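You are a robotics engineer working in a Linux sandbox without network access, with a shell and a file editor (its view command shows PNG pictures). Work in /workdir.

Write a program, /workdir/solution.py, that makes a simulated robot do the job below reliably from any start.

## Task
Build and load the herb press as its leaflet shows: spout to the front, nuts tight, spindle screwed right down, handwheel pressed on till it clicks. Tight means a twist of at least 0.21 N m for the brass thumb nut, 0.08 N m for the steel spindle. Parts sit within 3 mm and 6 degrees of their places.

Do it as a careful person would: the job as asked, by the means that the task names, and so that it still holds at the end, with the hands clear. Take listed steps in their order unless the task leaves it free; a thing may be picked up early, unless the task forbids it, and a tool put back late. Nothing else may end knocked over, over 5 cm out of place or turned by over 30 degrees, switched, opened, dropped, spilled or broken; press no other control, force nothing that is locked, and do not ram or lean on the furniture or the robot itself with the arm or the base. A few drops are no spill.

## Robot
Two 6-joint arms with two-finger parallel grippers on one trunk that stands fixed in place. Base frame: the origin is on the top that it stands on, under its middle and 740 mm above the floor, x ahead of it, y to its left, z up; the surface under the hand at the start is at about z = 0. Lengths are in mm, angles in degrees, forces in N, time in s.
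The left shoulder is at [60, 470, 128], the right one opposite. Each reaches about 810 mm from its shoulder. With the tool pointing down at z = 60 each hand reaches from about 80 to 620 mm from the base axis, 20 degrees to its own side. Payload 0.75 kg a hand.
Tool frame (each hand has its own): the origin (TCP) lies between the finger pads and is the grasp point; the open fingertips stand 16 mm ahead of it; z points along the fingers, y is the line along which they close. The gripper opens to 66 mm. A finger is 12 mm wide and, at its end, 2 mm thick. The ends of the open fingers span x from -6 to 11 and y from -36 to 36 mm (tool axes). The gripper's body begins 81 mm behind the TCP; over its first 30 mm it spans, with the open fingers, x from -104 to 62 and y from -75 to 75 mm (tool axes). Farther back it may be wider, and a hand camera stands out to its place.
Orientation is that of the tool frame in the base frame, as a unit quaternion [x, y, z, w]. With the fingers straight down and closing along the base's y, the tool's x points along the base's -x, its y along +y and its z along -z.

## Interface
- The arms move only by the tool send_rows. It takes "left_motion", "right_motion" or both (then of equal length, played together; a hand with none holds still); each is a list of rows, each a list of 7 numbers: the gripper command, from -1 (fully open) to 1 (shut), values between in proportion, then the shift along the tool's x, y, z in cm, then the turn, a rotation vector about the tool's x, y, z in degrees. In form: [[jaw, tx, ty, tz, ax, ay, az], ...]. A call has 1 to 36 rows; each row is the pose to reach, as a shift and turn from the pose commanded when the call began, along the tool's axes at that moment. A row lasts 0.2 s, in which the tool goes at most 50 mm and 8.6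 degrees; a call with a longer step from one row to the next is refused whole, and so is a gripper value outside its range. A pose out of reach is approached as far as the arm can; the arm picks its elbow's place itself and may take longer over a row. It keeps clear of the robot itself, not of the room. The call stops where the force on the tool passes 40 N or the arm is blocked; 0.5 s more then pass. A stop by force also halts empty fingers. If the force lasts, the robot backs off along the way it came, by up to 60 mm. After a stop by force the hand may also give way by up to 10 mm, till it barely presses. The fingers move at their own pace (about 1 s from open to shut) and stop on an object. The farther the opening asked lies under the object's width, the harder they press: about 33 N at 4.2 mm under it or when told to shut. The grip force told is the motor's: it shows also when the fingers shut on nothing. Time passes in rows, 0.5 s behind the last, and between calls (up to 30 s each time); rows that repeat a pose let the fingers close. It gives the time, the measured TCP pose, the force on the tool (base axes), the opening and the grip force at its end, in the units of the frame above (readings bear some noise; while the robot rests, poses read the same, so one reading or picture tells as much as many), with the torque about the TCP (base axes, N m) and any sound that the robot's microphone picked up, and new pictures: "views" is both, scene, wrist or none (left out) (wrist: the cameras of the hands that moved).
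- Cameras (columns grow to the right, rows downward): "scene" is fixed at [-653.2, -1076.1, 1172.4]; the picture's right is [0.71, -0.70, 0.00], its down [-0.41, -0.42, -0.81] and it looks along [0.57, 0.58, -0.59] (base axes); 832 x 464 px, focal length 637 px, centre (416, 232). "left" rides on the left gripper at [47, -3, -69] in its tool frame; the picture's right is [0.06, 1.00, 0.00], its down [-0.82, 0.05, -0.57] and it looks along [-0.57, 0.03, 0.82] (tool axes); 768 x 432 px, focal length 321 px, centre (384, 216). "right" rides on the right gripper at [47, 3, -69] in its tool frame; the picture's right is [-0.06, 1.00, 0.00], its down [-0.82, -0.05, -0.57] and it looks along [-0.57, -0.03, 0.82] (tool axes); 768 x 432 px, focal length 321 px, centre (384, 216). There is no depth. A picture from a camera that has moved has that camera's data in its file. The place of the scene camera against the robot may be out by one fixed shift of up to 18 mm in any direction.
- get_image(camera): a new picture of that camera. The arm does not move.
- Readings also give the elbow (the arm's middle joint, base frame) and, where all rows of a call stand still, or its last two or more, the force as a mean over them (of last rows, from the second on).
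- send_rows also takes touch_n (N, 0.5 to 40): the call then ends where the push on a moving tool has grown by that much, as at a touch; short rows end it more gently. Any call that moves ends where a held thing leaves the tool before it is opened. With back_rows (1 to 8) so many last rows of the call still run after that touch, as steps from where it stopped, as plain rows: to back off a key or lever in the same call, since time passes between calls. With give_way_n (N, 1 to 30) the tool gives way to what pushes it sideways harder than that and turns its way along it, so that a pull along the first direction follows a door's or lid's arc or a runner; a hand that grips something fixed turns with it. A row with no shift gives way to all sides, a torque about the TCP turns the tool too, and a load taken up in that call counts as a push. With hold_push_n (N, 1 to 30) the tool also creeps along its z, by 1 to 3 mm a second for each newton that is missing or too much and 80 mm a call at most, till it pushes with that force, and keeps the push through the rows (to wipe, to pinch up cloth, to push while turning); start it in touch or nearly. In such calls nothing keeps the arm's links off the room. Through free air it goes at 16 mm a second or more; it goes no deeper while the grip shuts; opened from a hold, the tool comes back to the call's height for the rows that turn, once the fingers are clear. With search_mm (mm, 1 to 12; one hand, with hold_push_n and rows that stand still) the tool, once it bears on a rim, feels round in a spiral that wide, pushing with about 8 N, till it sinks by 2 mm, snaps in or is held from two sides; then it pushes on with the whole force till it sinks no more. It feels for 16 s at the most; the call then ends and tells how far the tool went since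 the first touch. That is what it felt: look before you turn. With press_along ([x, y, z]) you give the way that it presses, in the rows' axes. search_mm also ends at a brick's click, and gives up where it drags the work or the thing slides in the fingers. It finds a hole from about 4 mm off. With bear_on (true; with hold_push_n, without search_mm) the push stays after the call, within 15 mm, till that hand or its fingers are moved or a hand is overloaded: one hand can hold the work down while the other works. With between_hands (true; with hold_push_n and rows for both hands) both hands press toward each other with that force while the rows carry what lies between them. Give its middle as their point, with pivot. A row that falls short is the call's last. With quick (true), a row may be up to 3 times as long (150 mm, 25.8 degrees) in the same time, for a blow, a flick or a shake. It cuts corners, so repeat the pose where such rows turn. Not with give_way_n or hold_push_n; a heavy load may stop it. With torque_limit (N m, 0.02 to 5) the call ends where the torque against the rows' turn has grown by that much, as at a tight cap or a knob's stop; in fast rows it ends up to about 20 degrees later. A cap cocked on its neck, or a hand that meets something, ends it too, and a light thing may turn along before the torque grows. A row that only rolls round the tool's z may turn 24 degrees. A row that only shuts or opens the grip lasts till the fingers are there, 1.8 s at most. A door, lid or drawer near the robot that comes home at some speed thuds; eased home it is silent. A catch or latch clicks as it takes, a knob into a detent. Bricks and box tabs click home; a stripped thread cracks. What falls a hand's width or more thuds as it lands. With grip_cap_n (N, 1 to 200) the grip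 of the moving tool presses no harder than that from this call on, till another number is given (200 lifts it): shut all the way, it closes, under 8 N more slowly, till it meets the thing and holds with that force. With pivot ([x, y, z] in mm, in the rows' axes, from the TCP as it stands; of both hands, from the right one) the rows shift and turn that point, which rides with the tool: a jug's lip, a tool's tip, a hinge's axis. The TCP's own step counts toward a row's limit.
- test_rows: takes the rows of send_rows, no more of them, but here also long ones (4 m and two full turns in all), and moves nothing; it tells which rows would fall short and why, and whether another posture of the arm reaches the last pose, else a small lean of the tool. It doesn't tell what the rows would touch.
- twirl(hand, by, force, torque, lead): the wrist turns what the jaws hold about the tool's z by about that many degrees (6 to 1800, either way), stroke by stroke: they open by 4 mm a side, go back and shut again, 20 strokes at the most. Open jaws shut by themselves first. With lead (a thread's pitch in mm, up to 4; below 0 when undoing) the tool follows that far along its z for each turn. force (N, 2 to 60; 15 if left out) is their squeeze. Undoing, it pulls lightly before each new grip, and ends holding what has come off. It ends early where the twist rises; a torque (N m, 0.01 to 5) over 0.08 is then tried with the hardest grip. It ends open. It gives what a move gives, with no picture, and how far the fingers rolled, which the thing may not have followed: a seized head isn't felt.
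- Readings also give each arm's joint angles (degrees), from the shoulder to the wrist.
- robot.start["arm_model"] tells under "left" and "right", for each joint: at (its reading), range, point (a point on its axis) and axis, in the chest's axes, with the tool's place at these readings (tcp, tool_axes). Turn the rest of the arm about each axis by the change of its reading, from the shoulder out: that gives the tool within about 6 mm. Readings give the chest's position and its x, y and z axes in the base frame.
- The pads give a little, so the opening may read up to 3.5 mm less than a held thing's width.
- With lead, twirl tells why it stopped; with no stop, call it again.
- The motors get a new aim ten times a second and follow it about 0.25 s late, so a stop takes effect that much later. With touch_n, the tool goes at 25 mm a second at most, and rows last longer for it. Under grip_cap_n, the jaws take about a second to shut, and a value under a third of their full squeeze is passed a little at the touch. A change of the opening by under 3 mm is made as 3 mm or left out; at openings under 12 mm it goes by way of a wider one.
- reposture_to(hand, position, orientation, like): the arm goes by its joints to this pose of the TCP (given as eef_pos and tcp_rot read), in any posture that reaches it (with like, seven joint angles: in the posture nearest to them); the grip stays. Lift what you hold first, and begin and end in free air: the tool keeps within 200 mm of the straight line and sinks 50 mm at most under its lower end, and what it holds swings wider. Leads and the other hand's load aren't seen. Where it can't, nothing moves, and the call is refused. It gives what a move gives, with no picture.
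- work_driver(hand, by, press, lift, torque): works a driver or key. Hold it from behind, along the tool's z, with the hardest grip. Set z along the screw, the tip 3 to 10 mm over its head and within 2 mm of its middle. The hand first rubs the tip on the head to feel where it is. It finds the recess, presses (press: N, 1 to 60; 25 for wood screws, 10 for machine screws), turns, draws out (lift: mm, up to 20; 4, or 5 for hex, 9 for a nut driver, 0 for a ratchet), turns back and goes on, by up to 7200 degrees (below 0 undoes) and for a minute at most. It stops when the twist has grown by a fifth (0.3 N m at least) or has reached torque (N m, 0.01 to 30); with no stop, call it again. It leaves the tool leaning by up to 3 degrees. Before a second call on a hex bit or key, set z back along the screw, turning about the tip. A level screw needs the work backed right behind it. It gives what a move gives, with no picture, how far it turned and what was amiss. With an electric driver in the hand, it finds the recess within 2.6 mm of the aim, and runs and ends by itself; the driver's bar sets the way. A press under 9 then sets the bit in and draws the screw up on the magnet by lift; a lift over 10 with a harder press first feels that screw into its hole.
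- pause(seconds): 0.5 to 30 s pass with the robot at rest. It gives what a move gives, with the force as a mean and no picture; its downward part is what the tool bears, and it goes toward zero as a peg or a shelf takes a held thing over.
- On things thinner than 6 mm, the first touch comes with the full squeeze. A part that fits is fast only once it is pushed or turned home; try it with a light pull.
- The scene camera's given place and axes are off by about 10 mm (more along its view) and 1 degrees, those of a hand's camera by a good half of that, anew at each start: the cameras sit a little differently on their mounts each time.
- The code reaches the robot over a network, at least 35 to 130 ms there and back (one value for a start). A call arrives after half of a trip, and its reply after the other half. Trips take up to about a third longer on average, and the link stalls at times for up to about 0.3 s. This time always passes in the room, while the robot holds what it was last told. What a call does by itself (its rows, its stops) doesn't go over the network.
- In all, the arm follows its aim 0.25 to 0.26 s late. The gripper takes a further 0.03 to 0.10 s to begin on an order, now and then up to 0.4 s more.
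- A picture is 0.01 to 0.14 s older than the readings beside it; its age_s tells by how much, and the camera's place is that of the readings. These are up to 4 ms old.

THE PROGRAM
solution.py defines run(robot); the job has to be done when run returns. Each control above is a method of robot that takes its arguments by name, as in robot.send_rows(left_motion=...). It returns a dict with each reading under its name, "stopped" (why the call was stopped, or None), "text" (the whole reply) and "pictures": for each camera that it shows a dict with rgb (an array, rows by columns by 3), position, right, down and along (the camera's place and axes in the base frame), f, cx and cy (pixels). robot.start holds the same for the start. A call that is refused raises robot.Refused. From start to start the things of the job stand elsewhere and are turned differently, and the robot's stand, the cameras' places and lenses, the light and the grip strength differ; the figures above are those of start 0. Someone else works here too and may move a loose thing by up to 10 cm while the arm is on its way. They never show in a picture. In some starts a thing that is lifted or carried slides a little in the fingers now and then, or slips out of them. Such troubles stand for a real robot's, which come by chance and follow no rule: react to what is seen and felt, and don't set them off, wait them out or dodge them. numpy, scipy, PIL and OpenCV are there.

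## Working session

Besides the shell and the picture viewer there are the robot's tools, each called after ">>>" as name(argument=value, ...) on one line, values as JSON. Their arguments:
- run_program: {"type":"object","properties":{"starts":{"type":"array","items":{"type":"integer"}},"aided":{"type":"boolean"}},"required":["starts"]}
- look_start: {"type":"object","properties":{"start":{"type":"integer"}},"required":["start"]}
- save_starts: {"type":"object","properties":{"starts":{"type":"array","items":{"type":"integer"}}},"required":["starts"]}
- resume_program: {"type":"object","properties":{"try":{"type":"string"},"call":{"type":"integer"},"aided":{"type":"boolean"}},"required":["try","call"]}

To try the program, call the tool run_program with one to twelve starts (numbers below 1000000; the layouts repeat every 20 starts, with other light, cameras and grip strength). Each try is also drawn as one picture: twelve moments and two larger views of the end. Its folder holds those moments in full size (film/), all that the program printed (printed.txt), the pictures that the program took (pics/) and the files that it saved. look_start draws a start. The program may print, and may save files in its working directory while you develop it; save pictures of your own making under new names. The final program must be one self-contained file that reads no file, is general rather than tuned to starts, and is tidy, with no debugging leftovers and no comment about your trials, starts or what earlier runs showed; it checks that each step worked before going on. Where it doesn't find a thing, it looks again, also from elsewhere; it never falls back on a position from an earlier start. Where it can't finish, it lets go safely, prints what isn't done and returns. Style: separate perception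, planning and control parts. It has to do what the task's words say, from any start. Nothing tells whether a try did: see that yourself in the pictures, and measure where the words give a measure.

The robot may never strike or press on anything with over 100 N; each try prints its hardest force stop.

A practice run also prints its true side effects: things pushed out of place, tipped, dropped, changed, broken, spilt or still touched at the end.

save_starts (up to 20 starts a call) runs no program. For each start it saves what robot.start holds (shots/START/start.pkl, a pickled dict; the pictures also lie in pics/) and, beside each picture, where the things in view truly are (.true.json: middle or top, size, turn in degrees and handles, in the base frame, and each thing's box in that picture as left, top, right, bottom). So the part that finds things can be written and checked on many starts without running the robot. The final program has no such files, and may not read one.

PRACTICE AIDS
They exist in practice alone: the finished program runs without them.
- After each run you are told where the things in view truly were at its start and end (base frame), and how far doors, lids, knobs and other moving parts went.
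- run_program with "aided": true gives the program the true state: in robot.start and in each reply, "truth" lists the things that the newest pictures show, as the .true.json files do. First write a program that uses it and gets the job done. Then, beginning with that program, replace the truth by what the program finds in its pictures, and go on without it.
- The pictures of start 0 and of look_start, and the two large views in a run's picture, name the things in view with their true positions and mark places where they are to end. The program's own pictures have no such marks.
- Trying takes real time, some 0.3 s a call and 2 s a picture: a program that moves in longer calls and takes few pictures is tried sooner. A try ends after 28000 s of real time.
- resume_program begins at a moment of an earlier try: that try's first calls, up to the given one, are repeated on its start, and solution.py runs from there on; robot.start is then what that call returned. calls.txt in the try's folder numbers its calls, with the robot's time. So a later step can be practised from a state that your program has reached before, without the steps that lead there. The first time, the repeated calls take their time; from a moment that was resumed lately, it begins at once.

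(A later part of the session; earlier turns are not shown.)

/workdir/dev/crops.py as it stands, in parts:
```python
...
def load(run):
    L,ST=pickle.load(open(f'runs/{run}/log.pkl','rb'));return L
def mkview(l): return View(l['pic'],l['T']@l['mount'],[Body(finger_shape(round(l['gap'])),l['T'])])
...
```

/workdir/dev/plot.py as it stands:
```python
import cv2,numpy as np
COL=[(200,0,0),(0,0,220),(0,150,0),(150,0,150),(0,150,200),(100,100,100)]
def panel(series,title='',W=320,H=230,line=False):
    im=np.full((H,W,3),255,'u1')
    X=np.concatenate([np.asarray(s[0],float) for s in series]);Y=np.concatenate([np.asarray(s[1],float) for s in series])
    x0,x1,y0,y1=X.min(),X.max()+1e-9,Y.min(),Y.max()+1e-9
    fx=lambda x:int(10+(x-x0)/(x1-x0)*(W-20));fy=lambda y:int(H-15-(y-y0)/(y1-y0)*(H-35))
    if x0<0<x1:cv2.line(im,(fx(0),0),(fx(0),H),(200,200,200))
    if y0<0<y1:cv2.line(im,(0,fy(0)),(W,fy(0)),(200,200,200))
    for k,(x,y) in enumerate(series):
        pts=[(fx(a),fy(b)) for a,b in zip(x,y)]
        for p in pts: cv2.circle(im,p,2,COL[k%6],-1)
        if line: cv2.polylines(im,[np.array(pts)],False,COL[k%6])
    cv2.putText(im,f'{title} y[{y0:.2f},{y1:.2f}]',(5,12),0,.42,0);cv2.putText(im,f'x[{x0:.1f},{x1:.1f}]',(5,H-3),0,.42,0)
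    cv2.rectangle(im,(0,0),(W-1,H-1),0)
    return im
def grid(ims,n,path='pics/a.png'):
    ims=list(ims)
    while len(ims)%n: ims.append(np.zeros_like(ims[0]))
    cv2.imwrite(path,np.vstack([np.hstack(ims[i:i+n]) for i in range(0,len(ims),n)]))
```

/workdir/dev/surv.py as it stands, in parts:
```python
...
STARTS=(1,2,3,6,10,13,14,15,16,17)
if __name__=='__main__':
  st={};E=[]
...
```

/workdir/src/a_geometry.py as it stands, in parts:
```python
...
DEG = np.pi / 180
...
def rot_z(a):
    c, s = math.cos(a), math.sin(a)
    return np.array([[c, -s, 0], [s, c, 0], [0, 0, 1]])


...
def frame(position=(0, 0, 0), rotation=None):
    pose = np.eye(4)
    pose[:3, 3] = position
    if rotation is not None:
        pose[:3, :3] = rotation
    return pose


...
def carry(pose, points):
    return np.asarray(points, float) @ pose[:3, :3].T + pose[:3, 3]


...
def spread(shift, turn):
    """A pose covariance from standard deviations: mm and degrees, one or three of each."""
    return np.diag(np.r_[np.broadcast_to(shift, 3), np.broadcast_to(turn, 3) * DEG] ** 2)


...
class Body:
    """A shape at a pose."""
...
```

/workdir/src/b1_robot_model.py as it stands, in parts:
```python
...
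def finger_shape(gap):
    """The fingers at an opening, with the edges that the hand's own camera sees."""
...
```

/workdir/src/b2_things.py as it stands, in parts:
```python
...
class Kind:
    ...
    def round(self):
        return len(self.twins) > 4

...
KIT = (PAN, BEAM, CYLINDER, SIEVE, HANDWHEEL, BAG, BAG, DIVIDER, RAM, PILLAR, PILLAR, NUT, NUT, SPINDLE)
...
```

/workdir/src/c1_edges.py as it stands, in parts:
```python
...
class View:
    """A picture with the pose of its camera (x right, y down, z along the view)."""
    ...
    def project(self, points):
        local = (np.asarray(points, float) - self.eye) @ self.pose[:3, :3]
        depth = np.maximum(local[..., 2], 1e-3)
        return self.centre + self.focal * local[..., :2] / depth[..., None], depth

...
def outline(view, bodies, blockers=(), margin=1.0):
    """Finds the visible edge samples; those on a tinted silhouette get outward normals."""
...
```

```bash
cd /workdir && cat runs/010_start2/trace.txt; tail -22 runs/010_start15/trace.txt
```

```text
base [350.6 47.4 0.0] [0.0]
   drip pan [-104.7 -164.9 0.0][0.0 0.0 116.3]
   crossbeam [-164.5 -5.3 0.0][0.0 0.0 75.9]
   cylinder [115.0 -6.3 0.0][0.0 0.0 0.0]
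   sieve [-21.4 270.4 22.0][0.0 0.0 0.0]
   handwheel [-136.1 100.3 0.0][0.0 0.0 0.0]
   herb bag [117.4 -208.4 0.0][0.0 0.0 0.0]
   herb bag [49.5 -338.4 0.0][0.0 0.0 0.0]
   divider [-20.8 190.2 22.0][0.0 0.0 0.0]
   ram [111.1 -108.5 0.0][0.0 0.0 0.0]
   pillar [117.7 275.1 10.0][0.0 0.0 0.0]
   pillar [119.0 217.9 10.0][0.0 0.0 0.0]
   thumb nut [51.9 229.6 10.0][0.0 0.0 0.0]
   thumb nut [50.6 279.6 10.0][0.0 0.0 0.0]
   spindle [59.5 175.4 10.0][0.0 0.0 0.0]
==== #41 t=48.9 drip pan
#41 t=48.9 PICK drip pan left 0 True [-104.7 -164.9 0.0][0.0 0.0 116.3]
  #45 pic18 base True 0.55/170 [1.1 0.2 1.1 -0.0 -0.0 0.0]
     locate drip pan 0.56/252 [-103.9 -166.0 -1.3][0.5 -0.0 117.4] err[1.0 -0.3 -1.4] true[-100 -175 10] tilt 0 yaw 26.0
  #47 pic19 base True 0.46/96 [0.1 0.2 0.2 -0.0 0.0 0.0]
     locate drip pan 0.50/242 [-103.6 -165.5 -0.8][0.6 -0.1 117.2] err[1.3 0.1 -0.9] true[-100 -175 10] tilt 0 yaw 26.0
  #54 gripped gap 2.9 [0.1 0.0 0.1 -0.0 -0.1 0.0]
  #56 pic20 base False 0.50/17 [0.0 0.0 0.0 0.0 0.0 0.0]
     hold True 0.41/150 0.43/150 [2.2 0.5 0.9 -0.6 -0.4 0.7] [-105.9 -165.6 18.6][0.9 -1.7 116.4]  err[2.0 0.7 -0.7] true[-103 -176 29] tilt 2 yaw 23.0
  #59 pic21 base False 0.68/52 [0.0 0.0 0.0 0.0 0.0 0.0]
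     hold True 0.50/154 0.52/153 [2.2 0.6 1.0 -1.0 -0.4 0.7] [0.4 1.3 46.6][-0.3 -0.4 0.1]  err[-0.1 -0.8 -0.4] true[-10 2 57] tilt 0 yaw -94.0
  #60 steer [0.0 0.0 25.0][0.0 0.0 0.0] off [0.5 -0.6 -1.0 0.1 -0.2 0.2] q [-52 44 57 2 81 32]
  #61 pic22 base False 0.67/49 [0.0 0.0 0.0 0.0 0.0 0.0]
     hold True 0.49/154 0.51/150 [2.2 0.7 1.0 -0.9 -0.4 0.6] [0.5 -0.6 24.1][-0.1 -0.1 0.3]  err[0.0 -0.7 -1.0] true[-10 0 35] tilt 0 yaw -93.0
  #68 steer [0.0 0.0 23.5][0.0 0.0 0.0] off [-0.2 -0.1 0.2 0.3 0.5 -0.0] q [-52 44 57 2 82 33]
     #70 push z=43.1 F [3.1, -3.7, -1.5]
     #71 push z=40.5 F [2.9, -3.7, -2.0]
  #71 lower to 15.0 True [1.7 -0.8 15.6][-0.3 0.3 -0.0] F [2.9, -3.7, -2.0]
     #73 push z=37.9 F [0.3, 0.9, 6.0]
     #74 push z=37.9 F [-1.6, 2.4, 10.6]
  #74 lower to 12.0 True [1.4 -0.5 13.1][-0.1 0.1 -0.0] F [-1.6, 2.4, 10.6]
  #77 pic23 base True 0.70/78 [-0.4 -0.2 0.0 -0.0 0.0 -0.0]
     locate drip pan 0.65/240 [0.5 -0.2 12.6][0.1 -0.2 0.1] err[0.0 -1.2 -1.4] true[-10 1 24] tilt 0 yaw -94.0
==== #77 t=None sieve
#77 t=None PICK sieve left 0 True [-21.4 270.4 22.0][0.0 0.0 0.0]
  #80 pic24 base False 0.00/0 [0.0 0.0 0.0 0.0 0.0 0.0]
     locate sieve 0.66/410 [-21.6 271.4 21.7][-0.3 0.1 -0.0] err[-0.6 0.4 -0.3] true[-21 271 27] tilt 0
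  #82 pic25 base False 0.00/0 [0.0 0.0 0.0 0.0 0.0 0.0]
     locate sieve 0.63/411 [-21.5 271.5 21.6][-0.5 0.1 -0.0] err[-0.5 0.5 -0.4] true[-21 271 27] tilt 0
  #87 gripped gap 59.0 [-0.0 0.0 -0.3 0.0 -0.1 0.0]
  #89 pic26 base False 0.00/0 [0.0 0.0 0.0 0.0 0.0 0.0]
     hold True 0.55/406 0.55/406 [-0.1 0.1 -0.4 0.0 -0.3 -0.0] [-21.6 271.4 49.7][-0.6 0.2 -30.0]  err[-0.7 0.4 -0.3] true[-21 271 55] tilt 0
  #91 pic27 base True 0.67/197 [-0.1 -0.2 -0.1 -0.0 -0.1 -0.0]
     hold True 0.50/405 0.50/405 [-0.1 0.1 -0.3 0.1 -0.1 0.0] [-1.6 1.0 49.3][0.3 -0.2 -45.0]  err[0.4 0.0 -0.7] true[-2 1 55] tilt 0
  #95 steer [0.5 -0.2 25.0][0.0 0.0 -45.0] off [0.2 0.4 1.2 -0.1 -0.0 0.1] q [-56 37 70 2 74 -10]
  #96 pic28 base True 0.70/114 [0.1 -0.0 -0.0 -0.0 -0.0 -0.0]
     hold True 0.54/406 0.54/406 [-0.1 0.1 -0.4 0.1 -0.2 0.0] [0.9 0.1 26.2][-0.1 0.3 -44.9]  err[-0.1 0.2 -0.8] true[1 0 32] tilt 0
  #104 steer [0.5 -0.2 23.5][0.0 0.0 -45.0] off [-0.1 0.3 1.0 -0.1 -0.0 -0.2] q [-56 37 70 2 74 -10]
  #105 lower to 17.0 True [1.2 -0.8 17.3][-0.0 0.0 -45.2] F [-0.2, 2.5, 5.6]
  #106 lower to 17.0 True [1.1 -0.6 17.3][-0.0 -0.0 -45.2] F [1.0, -1.0, -2.9]
  #109 pic29 base True 0.70/172 [-0.1 -0.0 0.0 0.0 -0.0 -0.0]
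     locate sieve 0.59/372 [1.4 -0.8 16.6][-0.6 0.2 -45.0] err[0.3 0.2 -1.4] true[1 -1 23] tilt 0
==== #109 t=None cylinder
#109 t=None PICK cylinder left 8 True [115.0 -6.3 0.0][0.0 0.0 0.0]
  #112 pic30 base True 0.63/119 [-0.1 0.3 -0.0 0.0 0.0 -0.0]
     locate cylinder 0.68/201 [114.6 -8.2 -4.9][0.2 -0.3 0.0] err[1.7 -1.4 -4.9] true[113 -7 30] tilt 0
  #114 pic31 base True 0.55/96 [-0.0 -0.1 0.3 -0.0 -0.0 -0.0]
     locate cylinder 0.65/197 [114.5 -7.5 -3.1][0.3 -0.4 0.0] err[1.7 -0.7 -3.1] true[113 -7 30] tilt 0
  #122 gripped gap 50.0 [-1.0 0.0 -1.5 0.0 -0.5 0.0]
  #124 pic32 base True 0.50/112 [0.1 0.2 0.1 -0.0 -0.0 0.0]
     hold True 0.47/192 0.43/194 [-1.0 0.2 -2.9 0.1 -0.7 -0.0] [112.8 -4.5 21.7][0.7 -1.1 -45.1]  err[1.1 -1.0 -2.3] true[112 -4 54] tilt 1
  #127 pic33 base True 0.58/384 [-0.0 -0.2 -0.4 0.0 0.1 0.0]
     hold True 0.52/192 0.40/190 [-1.1 0.1 -2.8 0.1 -0.7 -0.0] [-1.5 -1.4 51.8][0.3 -0.2 -0.4]  err[1.7 0.5 -2.2] true[-3 -2 84] tilt 0
  #129 steer [1.4 -0.8 31.0][0.0 0.0 0.0] off [-0.4 -0.9 -0.6 -0.1 -0.1 -0.1] q [-58 32 71 9 74 -59]
  #130 pic34 base True 0.58/330 [0.1 0.0 0.2 0.0 -0.0 -0.0]
     hold True 0.55/192 0.56/192 [-0.8 0.2 -3.0 0.0 -0.6 -0.0] [0.8 -1.6 30.7][0.1 -0.1 -0.1]  err[1.8 0.4 -2.3] true[-1 -2 63] tilt 0
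  #138 steer [1.4 -0.8 29.5][0.0 0.0 0.0] off [-0.2 1.8 -2.8 0.5 0.2 -0.0] q [-58 33 71 9 74 -59]
  #139 lower to 21.8 True [1.3 -0.3 20.8][0.1 -0.3 0.1] F [-0.5, 1.2, 4.3]
  #140 lower to 21.8 True [1.5 -0.5 21.3][0.1 -0.2 -0.1] F [3.5, -2.9, -1.8]
  #143 pic35 base True 0.57/439 [-0.2 -0.1 0.0 -0.0 0.0 -0.0]
     locate cylinder 0.74/156 [2.5 -0.7 18.1][-0.4 -0.0 -0.0] err[2.3 0.3 -4.9] true[0 -1 53] tilt 0
==== #143 t=None herb bag
#143 t=None PICK herb bag right 8 True [117.4 -208.4 0.0][0.0 0.0 0.0]
  #147 pic36 base False 0.41/51 [0.0 0.0 0.0 0.0 0.0 0.0]
     locate herb bag 0.52/141 [115.8 -209.0 -5.7][-0.0 0.0 0.0] err[-1.2 0.1 -5.7] true[117 -209 10] tilt 0
  #149 pic37 base False 0.00/0 [0.0 0.0 0.0 0.0 0.0 0.0]
     locate herb bag 0.48/142 [116.3 -208.9 -5.4][-0.2 -0.1 0.0] err[-0.8 0.0 -5.4] true[117 -209 10] tilt 0
  #157 gripped gap 41.8 [-0.2 0.0 -0.5 0.0 -0.4 0.0]
  #159 pic38 base False 0.00/0 [0.0 0.0 0.0 0.0 0.0 0.0]
     hold True 0.39/140 0.46/106 [-4.8 -0.1 1.5 0.2 -21.1 0.1] [120.7 -208.4 17.5][-18.0 -9.9 29.8]  err[0.5 -0.1 -7.1] true[117 -210 34] tilt 0
  #161 pic39 base True 0.62/299 [-0.4 -0.5 0.1 -0.0 -0.1 -0.0]
     hold True 0.36/128 0.50/134 [-2.1 -0.1 -0.2 0.3 -14.2 0.1] [0.9 1.8 110.0][1.9 -6.5 -74.8]  err[-0.8 1.6 -5.0] true[2 -1 125] tilt 21
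  #162 steer [2.1 -0.7 85.8][0.0 0.0 -75.0] off [0.4 0.3 0.9 0.2 0.3 -0.5] q [57 56 22 9 98 131]
  #163 pic40 base True 0.67/265 [-0.2 -0.7 -0.1 -0.0 -0.0 -0.0]
     hold True 0.40/135 0.40/125 [-0.7 -0.1 -1.3 0.1 -12.1 0.1] [2.0 0.1 87.9][0.6 -2.2 -75.5]  err[-0.9 1.7 -4.1] true[3 -2 102] tilt 14
  #172 steer [2.1 -0.7 84.3][0.0 0.0 -75.0] off [-1.3 -2.1 -15.5 -1.2 0.4 -0.4] q [58 62 13 7 103 131]
  #173 lower to 75.8 True [1.5 -1.8 74.8][0.1 0.5 -75.0] F [0.3, 1.9, -0.7]
  #174 lower to 75.3 True [1.1 -2.5 76.0][0.1 0.6 -74.9] F [0.0, 1.1, -1.3]
  #177 pic41 base True 0.67/281 [-0.3 -0.4 0.1 -0.0 0.0 -0.0]
     locate herb bag 0.44/55 None
==== #177 t=None divider
#177 t=None PICK divider left 0 True [-20.8 190.2 22.0][0.0 0.0 0.0]
end 178 227.5 195 38
  #51 pic20 base True 0.51/82 [0.2 0.2 0.0 0.0 -0.0 -0.0]
     hold True 0.46/150 0.43/147 [2.8 -0.5 0.0 0.2 -0.2 -0.9] [-78.3 -227.9 25.4][0.2 -0.5 86.5]  err[0.1 1.5 -1.7] true[-79 -240 37] tilt 0 yaw -4.0
  #54 pic21 base False 0.69/28 [0.0 0.0 0.0 0.0 0.0 0.0]
     hold True 0.46/160 0.49/161 [3.7 -0.7 2.2 0.9 1.3 -1.1] [-0.6 -2.3 44.7][-0.7 1.9 0.6]  err[-1.2 0.9 -2.5] true[-10 -3 57] tilt 2 yaw -89.0
  #57 steer [0.0 0.0 25.0][0.0 0.0 0.0] off [-0.8 -0.4 -0.7 -0.1 0.3 -0.2] q [49 41 61 5 78 -36]
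  #58 pic22 base False 0.67/31 [0.0 0.0 0.0 0.0 0.0 0.0]
     hold True 0.46/159 0.49/160 [3.8 -0.8 2.1 1.0 1.4 -1.1] [-0.7 -0.5 24.3][0.2 0.3 -0.2]  err[-1.1 0.6 -2.6] true[-10 -1 37] tilt 1 yaw -90.0
  #65 steer [0.0 0.0 23.5][0.0 0.0 0.0] off [-0.2 0.2 0.3 0.0 -0.5 -0.2] q [49 40 62 5 77 -36]
  #66 lower to 15.0 True [0.2 0.7 13.0][-0.2 -0.2 0.1] F [0.3, 0.6, -0.5]
  #67 lower to 12.0 True [0.5 0.9 11.8][0.0 -0.2 -0.0] F [-2.5, -3.6, -0.9]
  #70 pic23 base True 0.72/74 [0.8 -0.0 1.3 0.1 -0.1 -0.0]
     locate drip pan 0.64/225 [1.4 0.5 12.2][-0.1 0.4 1.5] err[-0.1 0.3 -1.8] true[-9 0 24] tilt 0 yaw -90.0
==== #70 t=None sieve
#70 t=None PICK sieve left 8 True [-14.9 278.2 22.0][0.0 0.0 0.0]
  #74 pic24 base False 0.58/50 [0.0 0.0 0.0 0.0 0.0 0.0]
     locate sieve 0.71/401 [-15.3 278.4 20.7][-0.1 0.2 0.0] err[-1.3 0.4 -1.3] true[-14 278 27] tilt 0
  #76 pic25 base False 0.54/54 [0.0 0.0 0.0 0.0 0.0 0.0]
     locate sieve 0.67/395 [-15.3 278.0 20.6][-0.1 0.2 0.0] err[-1.3 0.1 -1.4] true[-14 278 27] tilt 0
  #84 gripped gap 59.2 [0.3 0.0 -0.1 0.0 0.2 0.0]
  #86 pic26 base False 0.56/31 [0.0 0.0 0.0 0.0 0.0 0.0]
     hold True 0.55/385 0.55/385 [0.9 -0.0 -0.0 0.0 0.5 -0.0] [-14.8 277.4 47.7][0.0 0.2 -45.2]  err[-0.8 -0.6 -1.3] true[-14 278 54] tilt 0
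end 86 None 118 36
```

```bash
cd /workdir && cat > dev/logs.py <<'E'
from core import *
KN={k.name:k for k in KIT}
def loadlog(run):
    P,B=pickle.load(open(f'runs/{run}/log.pkl','rb'));return P,B
class LV(Shot):
    def __init__(s,p):
        View.__init__(s,dict(rgb=cv2.imdecode(p['jpg'],1)[:,:,::-1],f=p['f'],cx=384,cy=216),p['tool']@p['mount'],[Body(finger_shape(round(p['gap'])),p['tool'])])
        s.tool=p['tool'];s.camera=type('C',(),dict(wood=p['wood']));s.p=p
    def doubt(s,pt): return spread(.5,.1)
def tpose(t,B):
    n=t['name'].split()[-1];c=np.array(t['centre'],float);y=t['yaw']*DEG;k=[k for k in KIT if k.name.split()[-1]==n][0]
    c[2]-=k.height/2;R=rot_z(y+(np.pi/2 if n in('pan','crossbeam') else 0))
    if n=='pan': c+=R[:,0]*10.5
    return frame(c+B[:3,3]-[350,round(B[1,3]/50)*50,0],R)
def zoom(v,c,size,bodies=(),out=380,text='',blockers=()):
    p,d=v.project(c);s=size*v.focal/d;z=out/s
    im=cv2.warpAffine(v.rgb[:,:,::-1],np.array([[1/z,0,p[0]-s/2],[0,1/z,p[1]-s/2]]),(out,out),flags=cv2.INTER_CUBIC|cv2.WARP_INVERSE_MAP)
    if len(bodies):
        e=outline(v,bodies,blockers)
        for q,t in zip(e.pixels,e.tints):cv2.circle(im,tuple(((q-p+s/2)*z*8).astype(int)),7,(0,255,0) if t.any() else (255,0,255),-1,cv2.LINE_AA,3)
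    im=im[::-1,::-1].copy();cv2.putText(im,text,(4,14),0,.5,(0,0,255),1,cv2.LINE_AA);return im
if __name__=='__main__':
    # run  pic:kind[:t|n|b] ...   t=truth overlay, n=none, b=believed
    ims=[];P,B=loadlog(sys.argv[1])
    for a in sys.argv[2:]:
        if '_start' in a: P,B=loadlog(a);continue
        i,n,m,*sz=(a+':b').split(':')[:4] if a.count(':')<2 else a.split(':');p=P[int(i)];v=LV(p);k=[k for k in KIT if n in k.name][0]
        if m=='t' or (m=='n' and p['truth']): C=[tpose(t,B) for t in p['truth'] if t['name'].split()[-1]==k.name.split()[-1]]
        else: C=[T for nm,T in p['things'] if nm==k.name]
        T=min(C,key=lambda T:np.linalg.norm(T[:3,3]-v.tool[:3,3]))
        ims.append(zoom(v,carry(T,(0,0,k.face*.8)),float(sz[0]) if sz and sz[0]!='b' else k.radius*2.9,[] if m=='n' else [Body(k.shape,T)],text=a))
    grid(ims,4)
E
python3 dev/logs.py 010_start2 31:cyl:t 33:cyl:t 35:cyl:t 35:cyl:n 37:bag:t 38:bag:t 38:bag:n 41:cyl:n
```

```text
(no output)
```

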